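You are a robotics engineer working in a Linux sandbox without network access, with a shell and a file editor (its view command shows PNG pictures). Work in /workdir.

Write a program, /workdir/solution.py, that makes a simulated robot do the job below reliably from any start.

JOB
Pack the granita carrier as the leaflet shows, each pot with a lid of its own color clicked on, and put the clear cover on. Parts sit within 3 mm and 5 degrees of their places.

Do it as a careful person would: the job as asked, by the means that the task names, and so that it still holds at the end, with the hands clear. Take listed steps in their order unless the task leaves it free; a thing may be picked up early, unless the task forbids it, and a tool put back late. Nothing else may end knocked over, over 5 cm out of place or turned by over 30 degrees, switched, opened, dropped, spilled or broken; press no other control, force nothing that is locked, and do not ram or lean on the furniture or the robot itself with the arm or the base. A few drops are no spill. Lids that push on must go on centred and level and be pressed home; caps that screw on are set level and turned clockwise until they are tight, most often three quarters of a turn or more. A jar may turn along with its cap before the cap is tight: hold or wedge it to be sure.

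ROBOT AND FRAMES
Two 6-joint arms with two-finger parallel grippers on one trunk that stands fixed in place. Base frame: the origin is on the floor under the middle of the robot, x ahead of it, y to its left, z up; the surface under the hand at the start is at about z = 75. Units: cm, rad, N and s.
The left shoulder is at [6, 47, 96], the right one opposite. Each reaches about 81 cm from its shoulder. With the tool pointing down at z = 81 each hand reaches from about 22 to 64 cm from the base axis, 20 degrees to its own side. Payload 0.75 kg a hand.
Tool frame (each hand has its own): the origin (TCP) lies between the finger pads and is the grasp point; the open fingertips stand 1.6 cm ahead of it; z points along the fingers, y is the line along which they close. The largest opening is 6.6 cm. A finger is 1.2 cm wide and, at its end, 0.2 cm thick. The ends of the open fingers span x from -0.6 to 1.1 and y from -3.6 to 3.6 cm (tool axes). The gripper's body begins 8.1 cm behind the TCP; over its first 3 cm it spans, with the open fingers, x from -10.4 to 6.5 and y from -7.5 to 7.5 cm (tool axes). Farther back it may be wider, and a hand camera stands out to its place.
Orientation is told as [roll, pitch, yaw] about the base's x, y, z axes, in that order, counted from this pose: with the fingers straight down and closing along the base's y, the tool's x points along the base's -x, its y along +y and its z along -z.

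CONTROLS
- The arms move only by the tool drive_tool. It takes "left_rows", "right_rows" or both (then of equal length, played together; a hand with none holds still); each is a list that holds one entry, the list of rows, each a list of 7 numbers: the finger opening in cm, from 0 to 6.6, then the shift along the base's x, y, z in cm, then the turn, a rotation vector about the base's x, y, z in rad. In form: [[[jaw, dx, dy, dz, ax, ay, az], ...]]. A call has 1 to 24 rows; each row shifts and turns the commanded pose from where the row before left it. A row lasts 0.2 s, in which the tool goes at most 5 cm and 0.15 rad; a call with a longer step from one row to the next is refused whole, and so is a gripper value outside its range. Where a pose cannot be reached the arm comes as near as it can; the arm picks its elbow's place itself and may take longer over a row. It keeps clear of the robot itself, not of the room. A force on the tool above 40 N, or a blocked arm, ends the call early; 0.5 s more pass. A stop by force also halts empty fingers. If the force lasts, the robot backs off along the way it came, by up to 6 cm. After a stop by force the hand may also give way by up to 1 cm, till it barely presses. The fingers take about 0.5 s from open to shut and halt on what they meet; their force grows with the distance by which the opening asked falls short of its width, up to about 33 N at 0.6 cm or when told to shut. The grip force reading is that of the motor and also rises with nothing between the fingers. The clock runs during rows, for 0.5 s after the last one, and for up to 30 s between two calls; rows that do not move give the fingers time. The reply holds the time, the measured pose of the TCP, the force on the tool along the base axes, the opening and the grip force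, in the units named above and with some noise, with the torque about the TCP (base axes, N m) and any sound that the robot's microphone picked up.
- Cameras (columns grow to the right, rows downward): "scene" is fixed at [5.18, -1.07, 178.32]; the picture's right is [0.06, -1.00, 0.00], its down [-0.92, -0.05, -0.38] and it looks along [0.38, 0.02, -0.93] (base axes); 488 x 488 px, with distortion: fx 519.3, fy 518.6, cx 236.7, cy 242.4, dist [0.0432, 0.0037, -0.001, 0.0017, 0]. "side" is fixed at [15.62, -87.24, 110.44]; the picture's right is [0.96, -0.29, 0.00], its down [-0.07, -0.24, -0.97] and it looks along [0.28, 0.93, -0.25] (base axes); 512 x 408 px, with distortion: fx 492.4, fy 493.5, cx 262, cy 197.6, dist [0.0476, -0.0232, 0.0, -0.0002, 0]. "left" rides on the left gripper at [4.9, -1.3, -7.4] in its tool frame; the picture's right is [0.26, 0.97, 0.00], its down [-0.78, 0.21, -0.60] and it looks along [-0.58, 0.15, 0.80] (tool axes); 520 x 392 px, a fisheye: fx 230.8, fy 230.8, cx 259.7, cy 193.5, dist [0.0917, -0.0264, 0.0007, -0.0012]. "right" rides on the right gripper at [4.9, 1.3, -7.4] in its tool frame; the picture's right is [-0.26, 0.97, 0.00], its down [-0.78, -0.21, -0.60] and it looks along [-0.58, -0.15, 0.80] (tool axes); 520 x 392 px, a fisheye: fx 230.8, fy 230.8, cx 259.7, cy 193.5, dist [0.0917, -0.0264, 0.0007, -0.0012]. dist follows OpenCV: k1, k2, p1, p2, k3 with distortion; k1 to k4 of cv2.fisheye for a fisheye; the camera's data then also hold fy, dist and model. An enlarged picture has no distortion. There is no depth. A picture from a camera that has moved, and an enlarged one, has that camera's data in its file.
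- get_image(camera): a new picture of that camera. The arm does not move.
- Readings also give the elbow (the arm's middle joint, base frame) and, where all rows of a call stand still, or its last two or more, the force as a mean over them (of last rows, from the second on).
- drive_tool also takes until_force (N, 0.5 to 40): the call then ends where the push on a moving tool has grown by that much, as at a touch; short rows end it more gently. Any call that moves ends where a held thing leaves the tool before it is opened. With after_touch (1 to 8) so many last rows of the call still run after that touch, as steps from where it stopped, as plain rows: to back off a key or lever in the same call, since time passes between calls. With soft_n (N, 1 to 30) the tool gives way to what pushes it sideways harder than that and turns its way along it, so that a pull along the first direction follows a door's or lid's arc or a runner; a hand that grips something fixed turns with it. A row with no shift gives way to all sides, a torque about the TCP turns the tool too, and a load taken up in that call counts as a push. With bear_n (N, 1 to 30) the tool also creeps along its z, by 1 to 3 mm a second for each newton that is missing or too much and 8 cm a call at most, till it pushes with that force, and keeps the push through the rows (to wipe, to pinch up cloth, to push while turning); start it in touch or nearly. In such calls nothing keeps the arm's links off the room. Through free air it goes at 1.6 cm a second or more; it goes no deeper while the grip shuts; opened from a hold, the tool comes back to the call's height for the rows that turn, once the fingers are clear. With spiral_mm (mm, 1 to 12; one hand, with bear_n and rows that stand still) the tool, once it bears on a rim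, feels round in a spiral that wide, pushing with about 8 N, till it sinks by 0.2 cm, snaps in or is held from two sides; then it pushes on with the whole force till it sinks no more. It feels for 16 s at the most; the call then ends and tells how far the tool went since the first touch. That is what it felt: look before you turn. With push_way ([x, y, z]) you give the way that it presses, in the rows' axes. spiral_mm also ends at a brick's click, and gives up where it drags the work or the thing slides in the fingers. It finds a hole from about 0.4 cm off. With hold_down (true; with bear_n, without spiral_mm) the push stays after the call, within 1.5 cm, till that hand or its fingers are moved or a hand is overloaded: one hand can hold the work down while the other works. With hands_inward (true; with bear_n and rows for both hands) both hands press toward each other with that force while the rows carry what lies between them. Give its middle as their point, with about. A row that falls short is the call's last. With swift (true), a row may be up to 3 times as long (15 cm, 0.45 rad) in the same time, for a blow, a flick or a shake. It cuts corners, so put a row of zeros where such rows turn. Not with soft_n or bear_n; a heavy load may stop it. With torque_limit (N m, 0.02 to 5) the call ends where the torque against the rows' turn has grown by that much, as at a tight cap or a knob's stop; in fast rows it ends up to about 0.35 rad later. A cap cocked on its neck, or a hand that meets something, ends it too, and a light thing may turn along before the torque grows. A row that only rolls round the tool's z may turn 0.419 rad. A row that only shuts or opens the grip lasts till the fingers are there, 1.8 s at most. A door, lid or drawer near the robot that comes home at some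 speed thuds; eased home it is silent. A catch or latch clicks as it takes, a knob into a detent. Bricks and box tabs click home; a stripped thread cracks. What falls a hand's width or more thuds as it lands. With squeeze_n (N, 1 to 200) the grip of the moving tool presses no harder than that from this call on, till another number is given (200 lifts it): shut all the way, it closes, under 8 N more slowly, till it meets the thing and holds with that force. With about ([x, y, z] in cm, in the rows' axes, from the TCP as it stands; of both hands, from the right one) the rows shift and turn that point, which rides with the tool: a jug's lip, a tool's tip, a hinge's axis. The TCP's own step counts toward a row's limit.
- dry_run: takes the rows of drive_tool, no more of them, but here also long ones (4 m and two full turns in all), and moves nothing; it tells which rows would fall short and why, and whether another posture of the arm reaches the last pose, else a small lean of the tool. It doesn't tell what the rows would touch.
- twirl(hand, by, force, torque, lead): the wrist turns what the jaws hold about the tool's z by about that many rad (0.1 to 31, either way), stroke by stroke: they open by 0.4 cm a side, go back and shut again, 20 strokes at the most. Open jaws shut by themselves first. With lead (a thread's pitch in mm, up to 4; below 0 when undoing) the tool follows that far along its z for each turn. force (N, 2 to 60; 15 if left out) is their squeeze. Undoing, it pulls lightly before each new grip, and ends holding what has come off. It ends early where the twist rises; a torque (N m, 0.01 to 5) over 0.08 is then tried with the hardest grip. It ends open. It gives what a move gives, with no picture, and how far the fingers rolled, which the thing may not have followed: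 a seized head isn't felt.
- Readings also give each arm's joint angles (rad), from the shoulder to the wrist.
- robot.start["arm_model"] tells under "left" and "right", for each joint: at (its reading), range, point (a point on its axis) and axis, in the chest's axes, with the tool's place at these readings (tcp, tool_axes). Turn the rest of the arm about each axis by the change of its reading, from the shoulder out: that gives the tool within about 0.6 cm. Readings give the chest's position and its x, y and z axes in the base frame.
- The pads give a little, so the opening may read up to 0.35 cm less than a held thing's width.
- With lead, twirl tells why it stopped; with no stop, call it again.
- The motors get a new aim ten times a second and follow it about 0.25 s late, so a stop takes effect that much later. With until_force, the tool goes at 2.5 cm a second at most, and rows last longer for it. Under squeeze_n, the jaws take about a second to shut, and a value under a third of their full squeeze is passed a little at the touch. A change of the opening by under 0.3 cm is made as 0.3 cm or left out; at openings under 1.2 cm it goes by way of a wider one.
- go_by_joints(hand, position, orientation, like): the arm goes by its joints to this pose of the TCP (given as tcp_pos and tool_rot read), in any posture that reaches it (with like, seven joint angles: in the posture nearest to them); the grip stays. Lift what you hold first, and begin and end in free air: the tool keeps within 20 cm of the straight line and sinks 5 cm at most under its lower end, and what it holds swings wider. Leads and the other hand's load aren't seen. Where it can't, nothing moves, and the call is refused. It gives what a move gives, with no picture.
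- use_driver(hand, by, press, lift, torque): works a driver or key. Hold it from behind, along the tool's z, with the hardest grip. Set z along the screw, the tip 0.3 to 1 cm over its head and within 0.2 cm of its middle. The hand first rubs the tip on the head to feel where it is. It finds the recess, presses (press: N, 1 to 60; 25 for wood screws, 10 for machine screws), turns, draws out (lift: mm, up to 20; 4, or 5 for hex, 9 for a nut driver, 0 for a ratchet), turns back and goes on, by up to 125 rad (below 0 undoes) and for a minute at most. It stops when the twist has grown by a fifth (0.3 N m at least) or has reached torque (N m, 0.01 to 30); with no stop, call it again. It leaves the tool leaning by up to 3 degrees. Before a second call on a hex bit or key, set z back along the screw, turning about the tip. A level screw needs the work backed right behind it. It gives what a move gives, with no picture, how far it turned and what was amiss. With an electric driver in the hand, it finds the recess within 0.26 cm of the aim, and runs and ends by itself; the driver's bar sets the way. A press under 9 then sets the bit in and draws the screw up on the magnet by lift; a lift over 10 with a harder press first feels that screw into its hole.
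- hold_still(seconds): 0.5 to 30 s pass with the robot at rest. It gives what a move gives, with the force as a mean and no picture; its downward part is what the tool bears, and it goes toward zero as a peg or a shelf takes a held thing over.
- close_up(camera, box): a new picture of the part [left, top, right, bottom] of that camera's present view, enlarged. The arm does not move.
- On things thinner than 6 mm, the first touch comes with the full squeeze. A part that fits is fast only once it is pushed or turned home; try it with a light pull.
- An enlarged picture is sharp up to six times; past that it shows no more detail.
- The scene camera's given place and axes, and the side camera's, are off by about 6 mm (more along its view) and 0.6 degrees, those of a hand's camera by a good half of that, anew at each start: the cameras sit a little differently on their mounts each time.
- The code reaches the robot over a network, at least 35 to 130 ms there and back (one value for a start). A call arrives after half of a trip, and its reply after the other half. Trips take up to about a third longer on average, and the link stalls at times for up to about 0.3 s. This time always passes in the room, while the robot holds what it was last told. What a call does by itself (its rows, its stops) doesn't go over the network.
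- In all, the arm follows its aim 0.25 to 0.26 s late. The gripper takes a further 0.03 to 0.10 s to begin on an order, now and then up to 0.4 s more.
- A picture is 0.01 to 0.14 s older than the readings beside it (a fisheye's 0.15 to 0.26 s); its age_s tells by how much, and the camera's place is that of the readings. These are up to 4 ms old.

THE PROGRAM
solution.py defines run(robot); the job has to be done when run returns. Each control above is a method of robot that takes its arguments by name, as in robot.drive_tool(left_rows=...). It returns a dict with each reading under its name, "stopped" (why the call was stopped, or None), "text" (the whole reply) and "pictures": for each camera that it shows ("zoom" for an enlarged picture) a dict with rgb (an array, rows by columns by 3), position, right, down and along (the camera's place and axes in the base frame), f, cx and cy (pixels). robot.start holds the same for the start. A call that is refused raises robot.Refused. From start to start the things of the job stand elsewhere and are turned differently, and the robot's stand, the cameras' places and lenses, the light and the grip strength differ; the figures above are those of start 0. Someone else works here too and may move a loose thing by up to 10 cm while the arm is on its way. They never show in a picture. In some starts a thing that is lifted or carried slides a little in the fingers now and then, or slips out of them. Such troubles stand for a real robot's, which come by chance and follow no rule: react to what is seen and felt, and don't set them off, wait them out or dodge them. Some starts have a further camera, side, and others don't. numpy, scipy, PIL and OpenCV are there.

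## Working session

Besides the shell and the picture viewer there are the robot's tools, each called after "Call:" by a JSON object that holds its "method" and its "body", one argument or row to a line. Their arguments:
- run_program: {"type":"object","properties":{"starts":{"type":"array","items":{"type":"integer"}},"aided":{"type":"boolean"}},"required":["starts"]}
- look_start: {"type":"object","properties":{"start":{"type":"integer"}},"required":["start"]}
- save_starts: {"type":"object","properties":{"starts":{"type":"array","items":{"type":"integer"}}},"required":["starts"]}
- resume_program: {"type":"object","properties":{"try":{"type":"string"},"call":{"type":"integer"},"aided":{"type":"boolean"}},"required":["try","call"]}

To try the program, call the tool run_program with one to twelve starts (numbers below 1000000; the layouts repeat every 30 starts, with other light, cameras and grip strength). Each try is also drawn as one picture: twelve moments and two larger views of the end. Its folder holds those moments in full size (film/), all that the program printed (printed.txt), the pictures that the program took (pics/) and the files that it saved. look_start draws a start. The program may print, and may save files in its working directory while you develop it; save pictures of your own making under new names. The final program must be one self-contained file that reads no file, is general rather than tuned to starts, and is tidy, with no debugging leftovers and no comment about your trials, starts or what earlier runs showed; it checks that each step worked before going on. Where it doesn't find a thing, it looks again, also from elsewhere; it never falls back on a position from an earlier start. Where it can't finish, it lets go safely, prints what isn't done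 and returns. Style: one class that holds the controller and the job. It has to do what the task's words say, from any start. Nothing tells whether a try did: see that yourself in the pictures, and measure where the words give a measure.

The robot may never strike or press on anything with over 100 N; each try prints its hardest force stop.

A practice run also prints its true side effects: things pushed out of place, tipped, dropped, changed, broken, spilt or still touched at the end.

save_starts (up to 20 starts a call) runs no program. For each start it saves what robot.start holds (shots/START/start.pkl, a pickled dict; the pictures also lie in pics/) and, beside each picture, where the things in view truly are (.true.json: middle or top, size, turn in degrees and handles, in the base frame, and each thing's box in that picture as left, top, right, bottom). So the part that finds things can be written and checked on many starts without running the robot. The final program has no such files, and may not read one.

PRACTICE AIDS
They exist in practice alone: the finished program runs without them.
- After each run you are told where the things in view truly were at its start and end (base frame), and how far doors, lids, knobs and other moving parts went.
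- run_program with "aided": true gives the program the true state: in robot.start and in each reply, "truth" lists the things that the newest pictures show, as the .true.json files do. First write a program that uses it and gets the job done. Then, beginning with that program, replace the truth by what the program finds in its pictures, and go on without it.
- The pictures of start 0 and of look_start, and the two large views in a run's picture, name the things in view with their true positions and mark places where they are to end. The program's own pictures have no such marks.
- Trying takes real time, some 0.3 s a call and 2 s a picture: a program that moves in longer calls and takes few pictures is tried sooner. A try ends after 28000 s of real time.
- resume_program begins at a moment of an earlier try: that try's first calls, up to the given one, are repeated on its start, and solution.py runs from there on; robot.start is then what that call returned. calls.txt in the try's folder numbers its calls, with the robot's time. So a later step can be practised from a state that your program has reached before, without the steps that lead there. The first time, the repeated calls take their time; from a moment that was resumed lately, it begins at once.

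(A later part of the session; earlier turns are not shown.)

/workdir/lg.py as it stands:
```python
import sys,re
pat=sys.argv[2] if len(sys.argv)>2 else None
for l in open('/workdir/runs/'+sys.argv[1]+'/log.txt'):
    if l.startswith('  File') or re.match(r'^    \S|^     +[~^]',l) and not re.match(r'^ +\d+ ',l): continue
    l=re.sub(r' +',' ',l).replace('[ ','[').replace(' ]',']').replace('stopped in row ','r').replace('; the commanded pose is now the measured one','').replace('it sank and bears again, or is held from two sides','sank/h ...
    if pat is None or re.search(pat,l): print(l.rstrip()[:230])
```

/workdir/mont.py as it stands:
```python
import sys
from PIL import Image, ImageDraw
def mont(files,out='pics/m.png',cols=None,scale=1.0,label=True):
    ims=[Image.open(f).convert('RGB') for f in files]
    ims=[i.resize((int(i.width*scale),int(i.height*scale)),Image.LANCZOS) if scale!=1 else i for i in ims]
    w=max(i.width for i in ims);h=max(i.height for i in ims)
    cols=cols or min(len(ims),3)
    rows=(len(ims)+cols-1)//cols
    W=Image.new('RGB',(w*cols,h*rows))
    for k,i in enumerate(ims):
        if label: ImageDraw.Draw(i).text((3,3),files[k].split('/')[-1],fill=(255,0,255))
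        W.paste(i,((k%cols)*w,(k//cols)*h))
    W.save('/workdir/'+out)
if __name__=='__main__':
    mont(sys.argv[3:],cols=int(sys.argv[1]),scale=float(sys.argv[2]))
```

Call:
{"method": "run_program", "body": {
  "starts": [2,9,14,15,17,18,19,20,21,22,23,24]
}}

```text
start 2: the program ran to its end; ended at 1734 s after 1111 calls; force stops 0; side effects: none; picture: runs/030_start2/film.png
truly, at the start (base frame, cm): carrier base middle [58.5, -5.8, 77.1], turned -85.0 degrees; long divider middle [44.7, -3.6, 77.8], turned -89.0 degrees; short divider middle [39.8, 3.0, 77.8], turned -89.0 degrees; freezer pack middle [30.7, -35.8, 78.1], turned -89.0 degrees; short divider middle [39.9, -10.2, 77.8], turned -89.0 degrees; freezer pack middle [61.3, -25.2, 78.1], turned 3.0 degrees; spoon packet middle [38.1, -33.0, 77.8], turned 101.0 degrees; granita pot middle [55.7, 25.9, 77.7], turned -106.0 degrees; granita pot middle [65.7, 15.5, 77.7], turned -20.0 degrees; granita pot middle [73.1, 38.0, 77.7], turned 8.0 degrees; granita pot middle [56.0, 17.1, 77.7], turned -110.0 degrees; granita pot middle [53.4, 32.9, 77.7], turned -90.0 degrees; granita pot middle [72.1, 28.8, 77.7], turned -106.0 degrees; carrier cover middle [63.0, -36.3, 79.3], turned 0.0 degrees; pot lid middle [44.1, 37.1, 75.8], turned 44.0 degrees; pot lid middle [34.5, 17.2, 75.8], turned -88.0 degrees
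truly, at the end (base frame, cm): carrier base middle [58.5, -5.7, 77.1], turned -85.0 degrees; long divider middle [57.4, -5.8, 77.6], turned -86.0 degrees; short divider middle [57.6, -8.8, 77.6], turned -176.0 degrees; freezer pack middle [58.3, -16.0, 79.1], turned -176.0 degrees; short divider middle [57.2, -2.8, 77.6], turned -175.0 degrees; freezer pack middle [56.7, 4.3, 79.1], turned -175.0 degrees; spoon packet middle [64.5, -5.2, 78.8], turned 95.0 degrees; granita pot middle [54.4, -5.9, 78.7], turned 169.0 degrees; granita pot middle [54.8, -12.0, 78.7], turned -80.0 degrees; granita pot middle [53.9, -0.1, 78.7], turned -129.0 degrees; granita pot middle [60.9, -11.6, 78.7], turned 70.0 degrees; granita pot middle [60.0, 0.6, 78.7], turned -169.0 degrees; granita pot middle [60.5, -5.6, 78.7], turned 117.0 degrees; carrier cover middle [58.5, -5.7, 82.5], turned 94.0 degrees; pot lid middle [60.0, 0.6, 81.7], turned 88.0 degrees; pot lid middle [54.8, -12.0, 81.7], turned -105.0 degrees

start 9: the program ran to its end; ended at 1550 s after 1062 calls; force stops 0; side effects: none; picture: runs/030_start9/film.png
truly, at the start (base frame, cm): carrier base middle [53.9, -14.9, 77.1], turned -99.0 degrees; long divider middle [36.3, -14.8, 77.8], turned -91.0 degrees; short divider middle [31.7, -8.1, 77.8], turned -91.0 degrees; freezer pack middle [38.6, -33.7, 78.1], turned 5.0 degrees; short divider middle [31.4, -21.3, 77.8], turned -91.0 degrees; freezer pack middle [53.8, -33.9, 78.1], turned 4.0 degrees; spoon packet middle [27.3, -39.2, 77.8], turned 92.0 degrees; granita pot middle [49.1, 20.0, 77.7], turned 156.0 degrees; granita pot middle [57.9, 8.5, 77.7], turned -176.0 degrees; granita pot middle [57.2, 18.1, 77.7], turned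 -96.0 degrees; granita pot middle [49.6, 5.1, 77.7], turned -37.0 degrees; granita pot middle [56.7, 25.1, 77.7], turned -87.0 degrees; granita pot middle [65.1, 22.8, 77.7], turned -54.0 degrees; carrier cover middle [47.6, -46.3, 79.3], turned -6.0 degrees; pot lid middle [41.0, 22.4, 75.8], turned -92.0 degrees; pot lid middle [33.3, 4.1, 75.8], turned -94.0 degrees
truly, at the end (base frame, cm): carrier base middle [53.9, -14.8, 77.1], turned -99.0 degrees; long divider middle [52.9, -14.7, 77.6], turned -99.0 degrees; short divider middle [52.4, -17.6, 77.6], turned 171.0 degrees; freezer pack middle [54.4, -4.6, 79.1], turned 171.0 degrees; short divider middle [53.3, -11.7, 77.6], turned 171.0 degrees; freezer pack middle [51.4, -24.8, 79.1], turned -9.0 degrees; spoon packet middle [59.9, -15.7, 78.8], turned 81.0 degrees; granita pot middle [56.6, -9.3, 78.7], turned 148.0 degrees; granita pot middle [49.2, -20.2, 78.7], turned 16.0 degrees; granita pot middle [50.8, -8.4, 78.7], turned -114.0 degrees; granita pot middle [54.9, -21.2, 78.7], turned -105.0 degrees; granita pot middle [49.8, -14.3, 78.7], turned -151.0 degrees; granita pot middle [55.9, -15.2, 78.7], turned -112.0 degrees; carrier cover middle [54.0, -14.8, 82.5], turned 81.0 degrees; pot lid middle [49.8, -14.3, 81.7], turned -141.0 degrees; pot lid middle [55.9, -15.2, 81.7], turned -114.0 degrees

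start 14: the program ran to its end; ended at 1227 s after 867 calls; force stops 0; side effects: none; picture: runs/030_start14/film.png
truly, at the start (base frame, cm): carrier base middle [51.0, -3.0, 77.1], turned -90.0 degrees; long divider middle [36.7, -6.3, 77.8], turned -90.0 degrees; short divider middle [31.9, 0.3, 77.8], turned -90.0 degrees; freezer pack middle [27.4, -20.9, 78.1], turned 91.0 degrees; short divider middle [31.9, -12.9, 77.8], turned -90.0 degrees; freezer pack middle [55.0, -19.1, 78.1], turned 180.0 degrees; spoon packet middle [28.7, -35.7, 77.8], turned 59.0 degrees; granita pot middle [48.5, 21.5, 77.7], turned -94.0 degrees; granita pot middle [58.2, 15.5, 77.7], turned -107.0 degrees; granita pot middle [71.4, 21.5, 77.7], turned -35.0 degrees; granita pot middle [49.7, 14.2, 77.7], turned -111.0 degrees; granita pot middle [54.8, 37.6, 77.7], turned -100.0 degrees; granita pot middle [51.7, 28.8, 77.7], turned -68.0 degrees; carrier cover middle [48.6, -31.9, 79.3], turned 3.0 degrees; pot lid middle [67.8, 31.2, 75.8], turned -159.0 degrees; pot lid middle [36.9, 11.9, 75.8], turned -106.0 degrees
truly, at the end (base frame, cm): carrier base middle [51.0, -3.0, 77.1], turned -90.0 degrees; long divider middle [49.9, -3.0, 77.6], turned -90.0 degrees; short divider middle [49.9, -6.1, 77.6], turned 180.0 degrees; freezer pack middle [50.0, 7.1, 79.1], turned -180.0 degrees; short divider middle [49.9, 0.0, 77.6], turned 0.0 degrees; freezer pack middle [50.0, -13.2, 79.1], turned -180.0 degrees; spoon packet middle [57.0, -3.1, 78.8], turned -90.0 degrees; granita pot middle [52.9, 3.1, 78.7], turned 178.0 degrees; granita pot middle [46.8, -9.0, 78.7], turned -155.0 degrees; granita pot middle [46.9, 3.0, 78.7], turned -22.0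 degrees; granita pot middle [52.9, -9.1, 78.7], turned -130.0 degrees; granita pot middle [46.9, -3.0, 78.7], turned -169.0 degrees; granita pot middle [52.8, -3.0, 78.7], turned -137.0 degrees; carrier cover middle [51.1, -3.0, 82.5], turned 90.0 degrees; pot lid middle [46.9, -3.0, 81.7], turned 153.0 degrees; pot lid middle [46.8, -9.0, 81.7], turned -34.0 degrees

start 15: the program ran to its end; ended at 1362 s after 945 calls; force stops 0; side effects: none; picture: runs/030_start15/film.png
truly, at the start (base frame, cm): carrier base middle [53.9, -5.4, 77.1], turned -94.0 degrees; long divider middle [37.3, -4.7, 77.8], turned -99.0 degrees; short divider middle [33.7, 2.6, 77.8], turned -99.0 degrees; freezer pack middle [43.1, -23.0, 78.1], turned -3.0 degrees; short divider middle [31.5, -10.5, 77.8], turned -99.0 degrees; freezer pack middle [58.4, -22.1, 78.1], turned 3.0 degrees; spoon packet middle [29.6, -32.0, 77.8], turned -109.0 degrees; granita pot middle [70.4, 31.5, 77.7], turned -17.0 degrees; granita pot middle [60.5, 18.4, 77.7], turned -172.0 degrees; granita pot middle [60.9, 32.2, 77.7], turned -141.0 degrees; granita pot middle [53.2, 12.1, 77.7], turned -84.0 degrees; granita pot middle [40.6, 24.0, 77.7], turned -50.0 degrees; granita pot middle [58.0, 25.0, 77.7], turned -90.0 degrees; carrier cover middle [48.0, -36.5, 79.3], turned 168.0 degrees; pot lid middle [39.1, 40.2, 75.8], turned 0.0 degrees; pot lid middle [32.6, 18.5, 75.8], turned 10.0 degrees
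truly, at the end (base frame, cm): carrier base middle [53.9, -5.4, 77.1], turned -94.0 degrees; long divider middle [52.8, -5.3, 77.6], turned -95.0 degrees; short divider middle [52.5, -8.3, 77.6], turned 175.0 degrees; freezer pack middle [53.8, 4.7, 79.1], turned -5.0 degrees; short divider middle [53.0, -2.3, 77.6], turned -5.0 degrees; freezer pack middle [52.2, -15.4, 79.1], turned -4.0 degrees; spoon packet middle [59.9, -5.8, 78.8], turned 86.0 degrees; granita pot middle [49.9, -5.0, 78.7], turned -62.0 degrees; granita pot middle [49.2, -11.2, 78.7], turned -156.0 degrees; granita pot middle [55.2, -11.7, 78.7], turned -176.0 degrees; granita pot middle [50.3, 1.0, 78.7], turned -108.0 degrees; granita pot middle [56.1, 0.3, 78.7], turned -54.0 degrees; granita pot middle [55.8, -5.6, 78.7], turned -46.0 degrees; carrier cover middle [54.0, -5.3, 82.5], turned 85.0 degrees; pot lid middle [49.9, -5.0, 81.7], turned 45.0 degrees; pot lid middle [49.2, -11.2, 81.7], turned -56.0 degrees

start 17: the program ran to its end; ended at 613 s after 407 calls; force stops 0; side effects: none; picture: runs/030_start17/film.png
truly, at the start (base frame, cm): carrier base middle [51.9, -0.6, 77.1], turned -94.0 degrees; long divider middle [36.3, -8.7, 77.8], turned -90.0 degrees; short divider middle [31.6, -2.1, 77.8], turned -90.0 degrees; freezer pack middle [27.3, -21.6, 78.1], turned -91.0 degrees; short divider middle [31.5, -15.3, 77.8], turned -90.0 degrees; freezer pack middle [68.0, -22.5, 78.1], turned 19.0 degrees; spoon packet middle [32.8, -38.3, 77.8], turned 126.0 degrees; granita pot middle [48.4, 24.9, 77.7], turned -38.0 degrees; granita pot middle [59.6, 17.7, 77.7], turned -93.0 degrees; granita pot middle [59.9, 37.6, 77.7], turned -144.0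 degrees; granita pot middle [45.5, 17.0, 77.7], turned -90.0 degrees; granita pot middle [49.1, 37.3, 77.7], turned -30.0 degrees; granita pot middle [75.5, 32.2, 77.7], turned 7.0 degrees; carrier cover middle [53.4, -36.5, 79.3], turned -4.0 degrees; pot lid middle [62.8, 25.7, 75.8], turned 0.0 degrees; pot lid middle [33.3, 15.5, 75.8], turned -147.0 degrees
truly, at the end (base frame, cm): carrier base middle [51.3, 0.6, 77.1], turned -93.0 degrees; long divider middle [50.3, 0.6, 78.3], turned -93.0 degrees; short divider middle [50.1, -2.3, 78.4], turned 177.0 degrees; freezer pack middle [27.3, -21.6, 78.1], turned -91.0 degrees; short divider middle [50.5, 3.7, 79.8], turned -2.0 degrees; freezer pack middle [68.0, -22.5, 78.1], turned 19.0 degrees; spoon packet middle [32.8, -38.3, 77.8], turned 126.0 degrees; granita pot middle [48.4, 24.9, 77.7], turned -38.0 degrees; granita pot middle [59.6, 17.7, 77.7], turned -93.0 degrees; granita pot middle [59.9, 37.6, 77.7], turned -144.0 degrees; granita pot middle [45.5, 17.0, 77.7], turned -90.0 degrees; granita pot middle [49.1, 37.3, 77.7], turned -30.0 degrees; granita pot middle [75.5, 32.2, 77.7], turned 7.0 degrees; carrier cover middle [53.4, -36.5, 79.3], turned -4.0 degrees; pot lid middle [62.8, 25.7, 75.8], turned 0.0 degrees; pot lid middle [33.3, 15.5, 75.8], turned -147.0 degrees
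Gave up: no short divider is to be found. Not packed: short divider, freezer pack, freezer pack, spoon packet, green pot, red pot, red pot, yellow pot, yellow pot, green pot, green lid, red lid, red lid, yellow lid, yellow lid, green lid, cover.

start 18: the program ran to its end; ended at 1355 s after 972 calls; force stops 0; side effects: none; picture: runs/030_start18/film.png
truly, at the start (base frame, cm): carrier base middle [49.2, -5.8, 77.1], turned 89.0 degrees; long divider middle [37.2, -1.2, 77.8], turned -88.0 degrees; short divider middle [32.2, 5.2, 77.8], turned -88.0 degrees; freezer pack middle [39.9, -21.3, 78.1], turned -2.0 degrees; short divider middle [32.7, -8.0, 77.8], turned -88.0 degrees; freezer pack middle [54.4, -22.0, 78.1], turned 3.0 degrees; spoon packet middle [28.4, -39.3, 77.8], turned -89.0 degrees; granita pot middle [49.5, 25.0, 77.7], turned -90.0 degrees; granita pot middle [61.6, 15.2, 77.7], turned -92.0 degrees; granita pot middle [57.0, 39.7, 77.7], turned 172.0 degrees; granita pot middle [52.5, 14.4, 77.7], turned -62.0 degrees; granita pot middle [47.2, 40.4, 77.7], turned 55.0 degrees; granita pot middle [62.7, 23.0, 77.7], turned -101.0 degrees; carrier cover middle [47.9, -35.6, 79.3], turned 8.0 degrees; pot lid middle [74.9, 24.7, 75.8], turned 166.0 degrees; pot lid middle [39.1, 34.4, 75.8], turned 100.0 degrees
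truly, at the end (base frame, cm): carrier base middle [49.2, -5.8, 77.1], turned 89.0 degrees; long divider middle [50.3, -5.8, 77.6], turned -91.0 degrees; short divider middle [50.3, -8.8, 77.6], turned 179.0 degrees; freezer pack middle [50.4, 4.3, 79.1], turned -1.0 degrees; short divider middle [50.4, -2.8, 77.6], turned 179.0 degrees; freezer pack middle [50.3, -15.9, 79.1], turned -1.0 degrees; spoon packet middle [43.3, -5.7, 78.8], turned -90.0 degrees; granita pot middle [47.3, -11.8, 78.7], turned -18.0 degrees; granita pot middle [53.3, 0.0, 78.7], turned -109.0 degrees; granita pot middle [47.4, 0.3, 78.7], turned 83.0 degrees; granita pot middle [53.2, -11.9, 78.7], turned -103.0 degrees; granita pot middle [53.3, -5.9, 78.7], turned 85.0 degrees; granita pot middle [47.3, -5.7, 78.7], turned -50.0 degrees; carrier cover middle [49.3, -5.7, 82.5], turned 89.0 degrees; pot lid middle [53.3, -5.9, 81.7], turned 126.0 degrees; pot lid middle [53.3, 0.0, 81.7], turned 130.0 degrees

start 19: the program ran to its end; ended at 1275 s after 912 calls; force stops 0; side effects: none; picture: runs/030_start19/film.png
truly, at the start (base frame, cm): carrier base middle [53.8, -1.8, 77.1], turned -82.0 degrees; long divider middle [35.6, -3.0, 77.8], turned -91.0 degrees; short divider middle [30.9, 3.7, 77.8], turned -91.0 degrees; freezer pack middle [52.4, -18.4, 78.1], turned -177.0 degrees; short divider middle [30.8, -9.5, 77.8], turned -91.0 degrees; freezer pack middle [54.7, -24.5, 78.1], turned 0.0 degrees; spoon packet middle [30.6, -35.4, 77.8], turned 112.0 degrees; granita pot middle [59.4, 23.6, 77.7], turned 124.0 degrees; granita pot middle [58.5, 16.4, 77.7], turned -92.0 degrees; granita pot middle [56.4, 34.7, 77.7], turned -87.0 degrees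; granita pot middle [49.5, 16.5, 77.7], turned -90.0 degrees; granita pot middle [40.7, 25.1, 77.7], turned -76.0 degrees; granita pot middle [67.5, 23.9, 77.7], turned -101.0 degrees; carrier cover middle [49.2, -36.4, 79.3], turned -3.0 degrees; pot lid middle [63.9, 39.6, 75.8], turned -8.0 degrees; pot lid middle [49.5, 24.1, 75.8], turned 35.0 degrees
truly, at the end (base frame, cm): carrier base middle [53.7, -1.8, 77.1], turned -82.0 degrees; long divider middle [52.6, -1.9, 77.6], turned -82.0 degrees; short divider middle [53.0, -4.9, 77.6], turned -172.0 degrees; freezer pack middle [54.3, -11.9, 79.1], turned -172.0 degrees; short divider middle [52.2, 1.1, 77.6], turned -172.0 degrees; freezer pack middle [51.2, 8.0, 79.1], turned -172.0 degrees; spoon packet middle [59.7, -0.9, 78.8], turned 98.0 degrees; granita pot middle [49.7, -2.3, 78.7], turned 84.0 degrees; granita pot middle [50.5, -8.3, 78.7], turned -54.0 degrees; granita pot middle [56.4, -7.5, 78.7], turned -38.0 degrees; granita pot middle [48.8, 3.5, 78.7], turned -151.0 degrees; granita pot middle [54.8, 4.5, 78.7], turned 172.0 degrees; granita pot middle [55.5, -1.6, 78.7], turned -92.0 degrees; carrier cover middle [53.8, -1.7, 82.5], turned 98.0 degrees; pot lid middle [49.7, -2.3, 81.7], turned -21.0 degrees; pot lid middle [50.5, -8.3, 81.7], turned -57.0 degrees

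start 20: the program ran to its end; ended at 1257 s after 911 calls; force stops 0; side effects: none; picture: runs/030_start20/film.png
truly, at the start (base frame, cm): carrier base middle [51.0, 2.0, 77.1], turned -90.0 degrees; long divider middle [34.3, 2.7, 77.8], turned -82.0 degrees; short divider middle [28.6, 8.6, 77.8], turned -82.0 degrees; freezer pack middle [41.1, -15.5, 78.1], turned -22.0 degrees; short divider middle [30.5, -4.5, 77.8], turned -82.0 degrees; freezer pack middle [54.4, -13.6, 78.1], turned -4.0 degrees; spoon packet middle [31.2, -19.8, 77.8], turned -81.0 degrees; granita pot middle [53.4, 28.0, 77.7], turned -91.0 degrees; granita pot middle [62.0, 22.9, 77.7], turned 52.0 degrees; granita pot middle [68.3, 43.6, 77.7], turned 116.0 degrees; granita pot middle [51.1, 20.2, 77.7], turned -73.0 degrees; granita pot middle [66.2, 33.5, 77.7], turned -16.0 degrees; granita pot middle [57.7, 38.2, 77.7], turned -146.0 degrees; carrier cover middle [50.0, -30.3, 79.3], turned -5.0 degrees; pot lid middle [48.6, 37.6, 75.8], turned -174.0 degrees; pot lid middle [32.7, 21.9, 75.8], turned -82.0 degrees
truly, at the end (base frame, cm): carrier base middle [51.0, 2.0, 77.1], turned -90.0 degrees; long divider middle [49.9, 1.9, 77.6], turned -90.0 degrees; short divider middle [49.9, -1.0, 77.6], turned -180.0 degrees; freezer pack middle [50.1, -8.2, 79.1], turned 0.0 degrees; short divider middle [49.9, 5.0, 77.6], turned 0.0 degrees; freezer pack middle [50.0, 12.1, 79.1], turned -180.0 degrees; spoon packet middle [57.1, 2.1, 78.8], turned -90.0 degrees; granita pot middle [53.0, 8.0, 78.7], turned -106.0 degrees; granita pot middle [46.8, -4.0, 78.7], turned 42.0 degrees; granita pot middle [52.9, -3.9, 78.7], turned 95.0 degrees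; granita pot middle [46.8, 8.0, 78.7], turned -113.0 degrees; granita pot middle [46.8, 2.1, 78.7], turned -55.0 degrees; granita pot middle [52.9, 2.0, 78.7], turned -137.0 degrees; carrier cover middle [51.1, 1.9, 82.5], turned 90.0 degrees; pot lid middle [53.0, 8.0, 81.7], turned -174.0 degrees; pot lid middle [46.8, -4.0, 81.7], turned -22.0 degrees

start 21: the program ran to its end; ended at 1102 s after 660 calls; force stops 0; side effects: none; picture: runs/030_start21/film.png
truly, at the start (base frame, cm): carrier base middle [52.4, -0.5, 77.1], turned -90.0 degrees; long divider middle [32.6, -2.1, 77.8], turned -91.0 degrees; short divider middle [28.0, 4.6, 77.8], turned -91.0 degrees; freezer pack middle [33.5, -21.0, 78.1], turned 11.0 degrees; short divider middle [27.7, -8.5, 77.8], turned -91.0 degrees; freezer pack middle [50.5, -18.2, 78.1], turned 2.0 degrees; spoon packet middle [28.8, -39.7, 77.8], turned -72.0 degrees; granita pot middle [49.4, 25.3, 77.7], turned -40.0 degrees; granita pot middle [62.9, 17.7, 77.7], turned 93.0 degrees; granita pot middle [57.4, 40.5, 77.7], turned 95.0 degrees; granita pot middle [50.7, 16.8, 77.7], turned -89.0 degrees; granita pot middle [72.7, 36.1, 77.7], turned 122.0 degrees; granita pot middle [58.6, 28.9, 77.7], turned -8.0 degrees; carrier cover middle [47.5, -37.6, 79.3], turned -1.0 degrees; pot lid middle [49.2, 39.6, 75.8], turned -56.0 degrees; pot lid middle [32.0, 19.5, 75.8], turned -71.0 degrees
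truly, at the end (base frame, cm): carrier base middle [59.2, -0.2, 77.1], turned -89.0 degrees; long divider middle [58.1, -0.2, 77.6], turned -89.0 degrees; short divider middle [58.2, -3.2, 77.6], turned -179.0 degrees; freezer pack middle [58.0, 9.9, 79.1], turned -179.0 degrees; short divider middle [58.0, 2.8, 77.6], turned 1.0 degrees; freezer pack middle [58.1, -10.4, 79.1], turned 1.0 degrees; spoon packet middle [65.2, 0.0, 78.8], turned 91.0 degrees; granita pot middle [49.4, 25.3, 77.7], turned -40.0 degrees; granita pot middle [61.0, -0.1, 78.7], turned 124.0 degrees; granita pot middle [61.1, -5.9, 78.7], turned 44.0 degrees; granita pot middle [50.7, 16.8, 77.7], turned -89.0 degrees; granita pot middle [72.7, 36.1, 77.7], turned 122.0 degrees; granita pot middle [55.2, -6.3, 78.7], turned -36.0 degrees; carrier cover middle [47.5, -37.6, 79.3], turned -1.0 degrees; pot lid middle [49.2, 39.6, 75.8], turned -56.0 degrees; pot lid middle [32.0, 19.5, 75.8], turned -71.0 degrees
Gave up: no hand can bring the yellow pot to its place. Not packed: yellow pot, yellow pot, green pot, green lid, red lid, red lid, yellow lid, yellow lid, green lid, cover.

start 22: the program ran to its end; ended at 1369 s after 967 calls; force stops 0; side effects: none; picture: runs/030_start22/film.png
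truly, at the start (base frame, cm): carrier base middle [50.2, -0.7, 77.1], turned -88.0 degrees; long divider middle [35.3, 2.8, 77.8], turned -78.0 degrees; short divider middle [29.2, 8.2, 77.8], turned -78.0 degrees; freezer pack middle [34.8, -19.2, 78.1], turned -174.0 degrees; short divider middle [32.0, -4.7, 77.8], turned -78.0 degrees; freezer pack middle [54.6, -19.0, 78.1], turned -18.0 degrees; spoon packet middle [31.3, -30.0, 77.8], turned -101.0 degrees; granita pot middle [49.8, 33.0, 77.7], turned 11.0 degrees; granita pot middle [57.0, 21.0, 77.7], turned -123.0 degrees; granita pot middle [76.8, 32.5, 77.7], turned -160.0 degrees; granita pot middle [48.2, 23.2, 77.7], turned -76.0 degrees; granita pot middle [60.9, 42.9, 77.7], turned -31.0 degrees; granita pot middle [58.7, 34.8, 77.7], turned -55.0 degrees; carrier cover middle [50.6, -32.5, 79.3], turned -176.0 degrees; pot lid middle [47.1, 43.6, 75.8], turned 180.0 degrees; pot lid middle [30.0, 22.0, 75.8], turned -83.0 degrees
truly, at the end (base frame, cm): carrier base middle [50.1, -0.7, 77.1], turned -88.0 degrees; long divider middle [49.0, -0.7, 77.6], turned -88.0 degrees; short divider middle [49.1, -3.7, 77.6], turned -178.0 degrees; freezer pack middle [49.5, -10.9, 79.1], turned -179.0 degrees; short divider middle [48.8, 2.3, 77.6], turned 2.0 degrees; freezer pack middle [48.7, 9.4, 79.1], turned -178.0 degrees; spoon packet middle [56.2, -0.6, 78.8], turned -88.0 degrees; granita pot middle [51.8, 5.4, 78.7], turned 4.0 degrees; granita pot middle [46.2, -6.8, 78.7], turned -100.0 degrees; granita pot middle [45.8, 5.0, 78.7], turned 92.0 degrees; granita pot middle [52.2, -6.6, 78.7], turned -164.0 degrees; granita pot middle [46.0, -0.8, 78.7], turned -28.0 degrees; granita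 pot middle [52.0, -0.5, 78.7], turned -42.0 degrees; carrier cover middle [50.2, -0.7, 82.5], turned -88.0 degrees; pot lid middle [46.0, -0.8, 81.7], turned -168.0 degrees; pot lid middle [52.0, -0.5, 81.7], turned -54.0 degrees

start 23: the program ran to its end; ended at 1387 s after 968 calls; force stops 0; side effects: none; picture: runs/030_start23/film.png
truly, at the start (base frame, cm): carrier base middle [52.7, -0.9, 77.1], turned -92.0 degrees; long divider middle [36.9, -4.7, 77.8], turned -98.0 degrees; short divider middle [33.0, 2.5, 77.8], turned -98.0 degrees; freezer pack middle [50.8, -18.0, 78.1], turned -1.0 degrees; short divider middle [31.2, -10.6, 77.8], turned -98.0 degrees; freezer pack middle [46.4, -23.4, 78.1], turned 21.0 degrees; spoon packet middle [31.0, -36.2, 77.8], turned 102.0 degrees; granita pot middle [49.4, 24.5, 77.7], turned -86.0 degrees; granita pot middle [60.5, 17.4, 77.7], turned 73.0 degrees; granita pot middle [47.9, 35.1, 77.7], turned -156.0 degrees; granita pot middle [50.1, 17.2, 77.7], turned -93.0 degrees; granita pot middle [58.1, 37.7, 77.7], turned -147.0 degrees; granita pot middle [58.0, 27.4, 77.7], turned -52.0 degrees; carrier cover middle [49.9, -37.0, 79.3], turned 1.0 degrees; pot lid middle [39.2, 34.6, 75.8], turned -86.0 degrees; pot lid middle [30.9, 14.3, 75.8], turned -94.0 degrees
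truly, at the end (base frame, cm): carrier base middle [55.0, 0.9, 77.1], turned -92.0 degrees; long divider middle [53.9, 1.0, 77.6], turned -92.0 degrees; short divider middle [53.8, -2.0, 77.6], turned 178.0 degrees; freezer pack middle [53.5, -9.3, 79.1], turned -2.0 degrees; short divider middle [53.9, 4.0, 77.6], turned -2.0 degrees; freezer pack middle [54.3, 11.1, 79.1], turned 179.0 degrees; spoon packet middle [61.1, 0.7, 78.8], turned 88.0 degrees; granita pot middle [50.8, 1.1, 78.7], turned -157.0 degrees; granita pot middle [56.8, 1.0, 78.7], turned 81.0 degrees; granita pot middle [51.1, 7.2, 78.7], turned -176.0 degrees; granita pot middle [56.7, -5.3, 78.7], turned -55.0 degrees; granita pot middle [57.1, 6.9, 78.7], turned -168.0 degrees; granita pot middle [50.6, -4.8, 78.7], turned -44.0 degrees; carrier cover middle [55.0, 0.9, 82.5], turned 88.0 degrees; pot lid middle [50.8, 1.1, 81.7], turned -38.0 degrees; pot lid middle [56.8, 1.0, 81.7], turned -16.0 degrees

start 24: the program ran to its end; ended at 1427 s after 1012 calls; force stops 0; side effects: none; picture: runs/030_start24/film.png
truly, at the start (base frame, cm): carrier base middle [51.8, -5.1, 77.1], turned -97.0 degrees; long divider middle [33.6, -5.1, 77.8], turned -93.0 degrees; short divider middle [29.1, 1.7, 77.8], turned -93.0 degrees; freezer pack middle [42.0, -21.8, 78.1], turned 3.0 degrees; short divider middle [28.5, -11.5, 77.8], turned -93.0 degrees; freezer pack middle [58.4, -22.4, 78.1], turned 179.0 degrees; spoon packet middle [30.6, -32.5, 77.8], turned -66.0 degrees; granita pot middle [50.0, 30.0, 77.7], turned -86.0 degrees; granita pot middle [59.2, 17.7, 77.7], turned -149.0 degrees; granita pot middle [76.1, 34.2, 77.7], turned 151.0 degrees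; granita pot middle [51.5, 16.5, 77.7], turned -83.0 degrees; granita pot middle [54.2, 38.5, 77.7], turned 66.0 degrees; granita pot middle [61.5, 30.0, 77.7], turned 11.0 degrees; carrier cover middle [51.5, -35.9, 79.3], turned -5.0 degrees; pot lid middle [41.2, 33.1, 75.8], turned -2.0 degrees; pot lid middle [31.1, 15.9, 75.8], turned -113.0 degrees
truly, at the end (base frame, cm): carrier base middle [51.8, -5.1, 77.1], turned -97.0 degrees; long divider middle [50.7, -4.9, 77.6], turned -97.0 degrees; short divider middle [50.4, -7.9, 77.6], turned 173.0 degrees; freezer pack middle [49.5, -15.1, 79.1], turned -7.0 degrees; short divider middle [51.1, -1.9, 77.6], turned -7.0 degrees; freezer pack middle [51.8, 5.3, 79.1], turned 173.0 degrees; spoon packet middle [57.8, -5.7, 78.8], turned 83.0 degrees; granita pot middle [54.3, 0.8, 78.7], turned -92.0 degrees; granita pot middle [53.6, -5.3, 78.7], turned 175.0 degrees; granita pot middle [48.4, 1.4, 78.7], turned 172.0 degrees; granita pot middle [52.9, -11.4, 78.7], turned -87.0 degrees; granita pot middle [47.7, -4.6, 78.7], turned -18.0 degrees; granita pot middle [47.0, -10.5, 78.7], turned -78.0 degrees; carrier cover middle [51.9, -5.0, 82.5], turned 83.0 degrees; pot lid middle [47.7, -4.6, 81.7], turned -107.0 degrees; pot lid middle [53.6, -5.3, 81.7], turned -140.0 degrees
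```

```bash
cd /workdir && for s in 2 9 14 15 17 18 19 20 21 22 23 24; do echo "== $s"; python3 lg.py 030_start$s "FAILED|STOP|EXC|Error|thud" | cut -c1-120 | head -12; done; python3 lg.py 030_start17 | awk '$1>=85' | grep -v "^ *[0-9]* seek" | sed -E 's/fix \[[^]]*\]//; s/ w [0-9.]+//' | cut -c1-170 | head -70
```

```text
== 2
 438 STOP r6 (right hand): the held thing left the tool
 439 FAILED the red pot has slipped out
== 9
 458 FAILED the yellow pot is not where it was
 585 FAILED the yellow pot did not go into place
== 14
== 15
== 17
 233 FAILED the short divider did not go into place
 289 FAILED the short divider is not in its place
 303 FAILED no short divider is to be found
 320 FAILED no short divider is to be found
 337 FAILED no short divider is to be found
 354 FAILED no short divider is to be found
 371 FAILED no short divider is to be found
 388 FAILED no short divider is to be found
 405 FAILED no short divider is to be found
== 18
== 19
== 20
 248 STOP r6 (right hand): the held thing left the tool
 249 FAILED the freezer pack has slipped out
== 21
 65 FAILED the carrier has moved
 552 FAILED the green lid seems to have been moved
 642 FAILED no hand can bring the yellow pot to its place
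 648 FAILED no hand can bring the yellow pot to its place
 650 FAILED no hand can bring the yellow pot to its place
 652 FAILED no hand can bring the yellow pot to its place
 654 FAILED no hand can bring the yellow pot to its place
 656 FAILED no hand can bring the yellow pot to its place
 658 FAILED no hand can bring the yellow pot to its place
 660 FAILED no hand can bring the yellow pot to its place
== 22
 632 FAILED the red lid is not where it was
== 23
 65 FAILED the carrier has moved
== 24
 157 FAILED the fingers met something beside the short divider
 971 STOP r5 (right hand): the held thing left the tool
 971 FAILED the right arm was stopped on its way: r5 (right hand): the held thing left the tool
 88 aligned [-0.25 0.07 34.04 0.23 -0.03 -0.3]
 104 down [0.44 0.82 -0.21 0.52 0.16 0.07] [6.1 3.1 12.8]
 108 obs [] share [0.93] n [544]  carri [-0.04 0.05 0. 0. -0. 0.02]
 108 RESULT [-0.28 0.29 -0.24 0.39 -0.1 -0.02] [81. -0.6 79. -1.1 134. -0.4 144.1 -0.2]
 108 show [7, 8]
 108 PACK step 0 call 108 t 540
 111 show [9]
 111 REVIEW [0.99 0.97] [-0.03 -1.08 0.99]
 111 PACK step 1 call 111 t 544
 111 leg short divider right 22.50 5.12 [51.2 -2.99 76.]
 114 obs [10] share [1. 0.9] n [77 46]  rack [5.5 -1.47 -0. 0. 0. 0.18] short [-2.52 0.88 -0. -0.1 -0. 0.11]
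 116 obs [11] share [0.99 0.89] n [91 47]  rack [-2.12 1.22 0. 0. 0. 0.02] short [0.06 -0.57 -0.01 0.99 0. 0.05]
 121 gripped [-0.04 -0.07 -0.13] 0.29
 125 obs [12, 13] share [1. 0.97] n [23 631]  short [-1.38 0.01 0.18 0.22 0.27 0.45] carri [-0.02 0.01 -0. 0. -0. -0.01]
 128 obs [14, 15] share [1. 0.98] n [25 632]  short [-0.21 0.07 0.23 -0.03 0.06 -0.] carri [0. 0. -0. 0. -0. 0.]
 132 aligned [0.12 0.29 35.01 -0.52 0.52 -0.42]
 147 down [0.75 -0.19 -0.82 0.34 -0.35 -0.2] [4.9 4.2 5.]
 151 obs [] share [0.96] n [575]  carri [0.01 -0.02 -0. 0. -0. -0.]
 151 RESULT [0.15 0.05 0.33 1.04 0.08 -0.06] [15. -0.3 8.1 -1.2 17.6 0.3 2.4 11.2]
 151 show [16, 17]
 151 PACK step 1 call 151 t 597
 151 leg short divider left 30.00 5.19 [51.51 3.01 76.]
 156 obs [18] share [0.94 0.5] n [102 23]  rack [0.54 -0.51 -0. 0. -0. -0.07] short [-0.89 -0.17 -0. 0.18 0. 0.29]
 158 obs [19] share [0.75 0.76] n [80 25]  rack [-0.87 -0.68 -0. 0. -0. -0.31] short [1.48 0.05 -0. -1.09 0. 0.03]
 163 gripped [0.05 -0.02 0.01] 0.29
 167 obs [20, 21] share [0.88 0.94] n [23 601]  short [-1.15 -0.26 -0.37 1.27 2.95 -0.28] carri [0. -0.02 0. 0. 0. 0.02]
 170 obs [22, 23] share [1. 0.95] n [21 602]  short [-0.74 -0.13 -0.67 -0.04 1.7 -0.06] carri [-0.01 0.01 0. 0. 0. 0.]
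 173 aligned [-0.2 0.04 33.89 0.07 -0.04 -0.43]
 186 down [0.98 0.06 20.05 0.06 -0.65 -0.32] [-7.3 12.4 6.2]
 188 obs [24, 25] share [0.93 0.92] n [14 515]  short [-0.36 -0.41 -1.03 0.04 1.41 -0.73] carri [-0.02 -0.02 0. 0. 0. -0.]
 188 part way [-5.69 0.01 2.02 5.81 -0.19]
 192 obs [26, 27] share [0.71 0.95] n [15 631]  short [-0.52 -1.5 -0.83 -0.82 1.54 -1.1] carri [-2.55 -3.59 0. -0. 0. 0.28]
 198 aligned [0.07 0.11 33.98 0.21 -0.63 -0.73]
 212 down [-1.36 -2.06 16.57 -0.28 -1.25 -1.34] [-7. -1.5 17.]
 214 obs [28, 29] share [0.83 0.93] n [10 528]  short [1.01 0.92 0.97 1.67 -2.01 0.62] carri [0.04 0.04 0. 0. 0. -0.02]
 214 part way [-5.83 -0.08 1.48 5.65 -0.16]
 218 obs [30, 31] share [0.75 0.95] n [15 623]  short [0.52 -1.62 -0.28 -2.14 0.94 -0.43] carri [-0.27 -0.21 0. 0. 0. -0.05]
 223 aligned [-0.12 0.53 33.94 0.7 0.69 0.]
 232 down [1.45 -0.32 27.54 -0.09 -0.46 0.22] [1.7 -4.8 8.9]
 233 FAILED the short divider did not go into place
 238 PACK step 1 call 238 t 703
 238 leg short divider left 36.56 7.90 [51.14 3.3 76.]
 241 obs [32, 33] share [0.86 0.97] n [19 662]  short [0.84 0.53 1.09 -0.07 -2.31 0.29] carri [-0.02 -0.02 0. 0. 0. 0.03]
 244 obs [34, 35] share [0.8 0.96] n [20 612]  short [0.92 1.31 1.51 0.78 -2.71 0.98] carri [-0. 0.01 0. 0. 0. -0.]
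 249 aligned [-0.19 0.31 33.65 0.67 0.71 0.12]
 263 down [1.01 -1.24 10.56 -0.19 -0.81 -0.16] [1.2 -3.7 11.9]
 265 obs [36, 37] share [0.93 0.94] n [13 507]  short [-0.22 0.81 0.39 1.12 -1.39 0.25] carri [-0. 0.01 0. 0. 0. -0.]
 265 part way [-5.69 -0.08 0.91 5.81 -0.05]
 269 obs [] share [0.96] n [620]  carri [0.03 0. -0. 0. 0. -0.02]
 269 RESULT [-0.44 -0.37 5.75 2.52 0.15 -0.01] [8.7 5.8 6. 9.6 6. 6.7 3.8 8.1]
 269 show [38, 39]
 282 pressed [-0.75 -3.37 6.23] [6.2 -13.7 8.3]
 286 obs [] share [0.92] n [564]  carri [-5.96 -1.6 0. -0. 0. 0.5]
 286 RESULT [0.23 0.02 -1.43 -0.51 0.2 -0.05] [2.3 -1.4 2.2 -1.7 2.2 2.6 1.9 12.1]
 286 show [40, 41]
 286 PACK step 1 call 286 t 768
 289 show [42]
 289 REVIEW [0.98 0.76 0.38] [30.06 -10.94 5.84 -176.91 -63.16 66.19]
 289 FAILED the short divider is not in its place
 303 PACK step 1 call 303 t 814
 303 FAILED no short divider is to be found
 320 PACK step 1 call 320 t 855
 320 FAILED no short divider is to be found
 337 PACK step 1 call 337 t 905
 337 FAILED no short divider is to be found
 354 PACK step 1 call 354 t 940
 354 FAILED no short divider is to be found
 371 PACK step 1 call 371 t 975
 371 FAILED no short divider is to be found
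 388 PACK step 1 call 388 t 1011
```

```bash
cd /workdir && python3 mont.py 3 1.0 runs/030_start17/dbg/0{22,23,24,25,26,27}.jpg
```

```text
(no output)
```

View /workdir/pics/m.png

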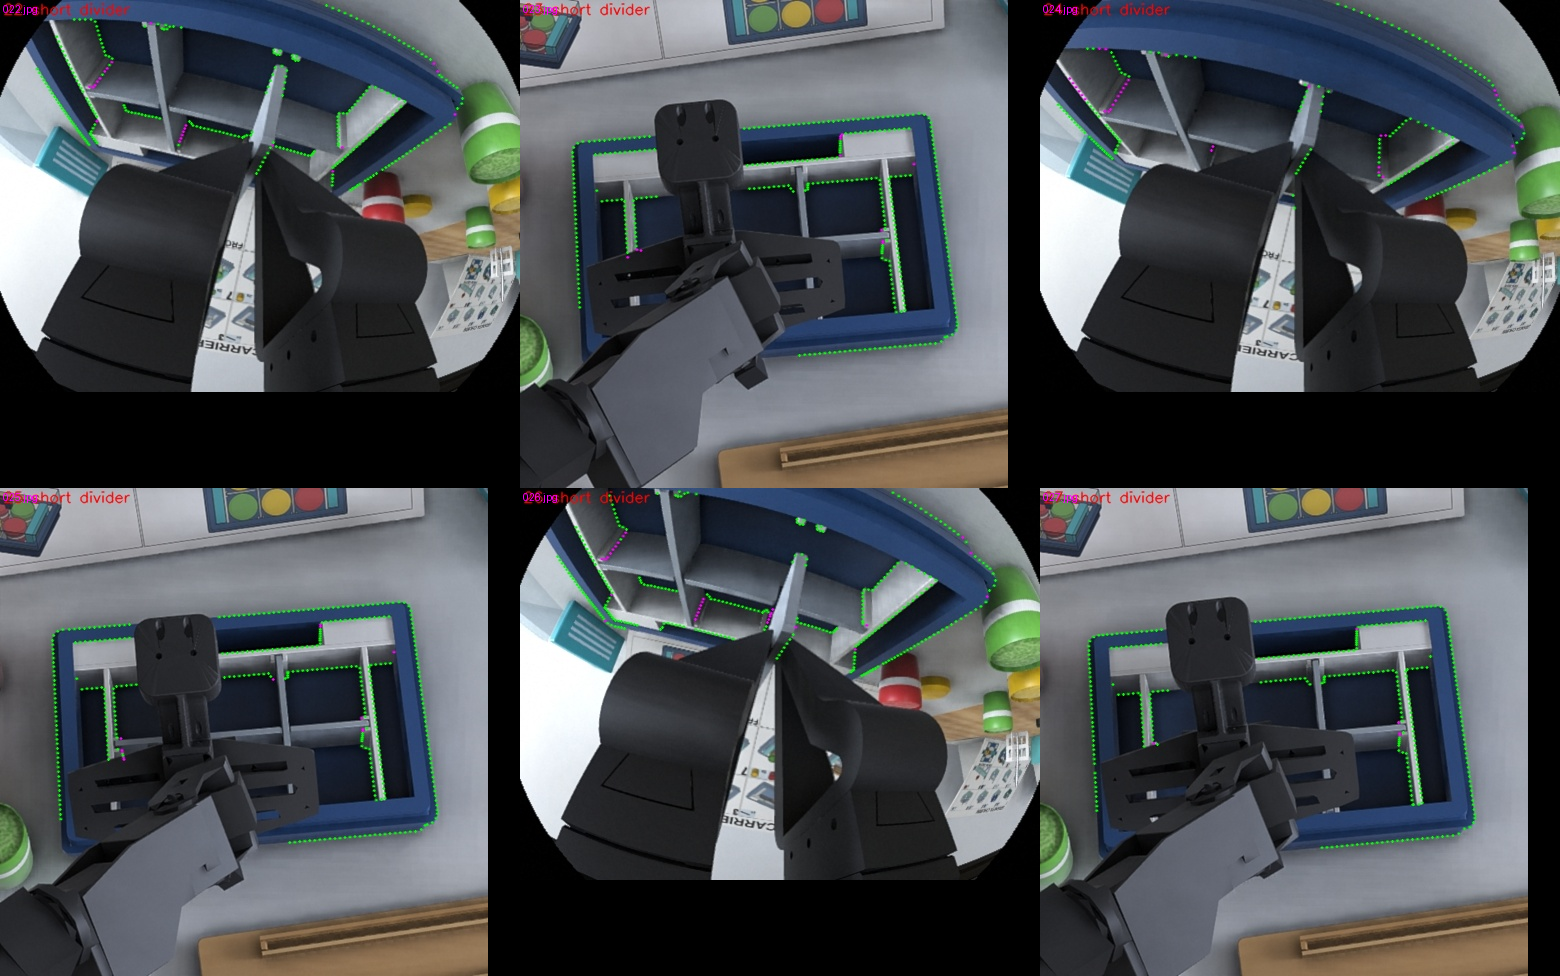

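```bash
cd /workdir && cat > t31.py <<'E'
import re,glob,sys,numpy as np
kind=sys.argv[1]; pat=sys.argv[2]
rows=[]
for f in sorted(glob.glob(f'runs/{pat}_start*/log.txt')):
    cur=None
    for l in open(f):
        if ' leg ' in l: cur=dict(run=f.split('/')[1],n=l.split()[0],on=kind in l,hand=l.split()[4],lean=l.split()[5],acc=np.zeros(6),k=0,first=None,done=False,g=False)
        if not cur or not cur['on'] or cur['done']: continue
        if 'gripped' in l: cur['g']=True
        if cur['g'] and ' obs ' in l:
            m=re.search(kind[:5].strip()+r' +\[([^]]*)\]',l); v=np.array(m.group(1).split(),float); cur['acc']+=v; cur['np']=re.search(r'n \[ *(\d+)',l).group(1)
        if cur['g'] and ' down ' in l:
            e=np.array(re.search(r'\[([^]]*)\]',l).group(1).split(),float); cur['done']=True; rows.append((abs(cur['acc'][4]),cur,e))
np.set_printoptions(precision=1,suppress=True,linewidth=200)
for _,c,e in sorted(rows,key=lambda r:r[0]):
    if e[2]>3 or len(sys.argv)>3: print(c['run'][1:],c['n'],c['hand'][0],c['lean'][:2],'n',c['np'],c['acc'],'z %.0f'%e[2])
A=np.array([c['acc'] for _,c,e in rows]); print(len(rows),'median',np.median(A,0),'mad',1.48*np.median(abs(A-np.median(A,0)),0),'pitch pct',np.percentile(abs(A[:,4]),[50,75,90]))
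E
python3 t31.py short '0[23][780]'; python3 t31.py long '0[23][780]'; python3 t31.py freezer '0[23][780]'
```

```text
27_start3 107 l 37 n 23 [ 0.6 -0.3  0.3  0.1  0.1 -0.4] z 30
28_start13 114 r 22 n 21 [0.4 0.  0.4 0.2 0.2 0.4] z 25
30_start14 169 l 30 n 25 [ 1.  -0.1 -0.4 -0.4 -0.3 -0.3] z 4
27_start0 150 l 37 n 24 [ 2.8 -1.1 -1.9 -0.3  0.3 -1.3] z 29
28_start0 152 l 30 n 25 [ 2.5 -0.5 -1.1  0.5 -0.4 -0.5] z 29
28_start8 150 l 22 n 27 [ 0.7 -0.1  0.5 -0.5 -0.6 -0.5] z 9
30_start14 109 r 22 n 25 [ 0.1 -0.   0.5  0.3 -0.6  0.2] z 28
27_start4 110 r 30 n 38 [-1.9 -0.2  0.2  0.3  0.6  0.2] z 6
27_start4 166 r 37 n 48 [-0.4 -0.2  1.5 -0.3  0.8 -0.1] z 31
30_start19 111 r 22 n 48 [ 0.1 -0.4  0.7  0.2  1.2 -0.4] z 30
30_start21 218 l 37 n 57 [-0.2  0.7 -2.2  0.7  1.7  1.1] z 32
27_start2 153 r 37 n 49 [ 0.4 -0.2  0.2 -1.6  1.9 -0.8] z 31
28_start2 154 r 37 n 49 [ 0.4 -0.3 -0.2 -1.4  2.1 -0.7] z 22
28_start13 187 l 30 n 43 [ 0.8 -0.4 -1.3  0.5  2.2  0. ] z 7
30_start19 160 r 45 n 58 [-0.1 -0.1  0.  -0.4  2.5 -1.1] z 26
28_start5 110 r 0. n 30 [-2.1 -0.5  0.4 -0.2  3.6 -0.7] z 13
30_start17 151 l 30 n 21 [-1.9 -0.4 -1.   1.2  4.7 -0.3] z 20
28_start2 243 r 45 n 44 [10.5 -0.4 -4.8 -3.7 -6.7  0.5] z 21
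28_start2 354 r 37 n 33 [ 6.4  1.3  7.8 -0.9 -6.9  0.8] z 15
61 median [ 0.1 -0.2  0.5 -0.   0.2 -0.1] mad [1.1 0.2 0.5 0.4 0.9 0.4] pitch pct [0.6 1.4 2.5]
28_start10 65 r 15 n 50 [ 0.6 -0.5  0.1  0.4  0.4 -0.2] z 27
28_start16 65 r 30 n 133 [-0.6  0.1  3.6 -0.1 -0.4  0.1] z 29
30_start22 65 r 30 n 99 [-4.4 -0.1  3.1 -0.3  0.4 -0.2] z 8
29 median [-1.2 -0.2  2.7 -0.   0.2 -0.2] mad [1.4 0.2 1.  0.2 0.4 0.2] pitch pct [0.4 0.5 0.6]
28_start12 229 r 15 n 58 [ 0.8  0.2  0.6  0.1 -0.7  0.6] z 31
27_start6 223 r 22 n 113 [-0.5 -0.4  0.4 -0.1  1.4 -0.5] z 28
54 median [ 0.1  0.1  0.2  0.1 -0.1  0.3] mad [0.5 0.5 0.7 0.4 0.4 0.4] pitch pct [0.2 0.5 0.8]
```

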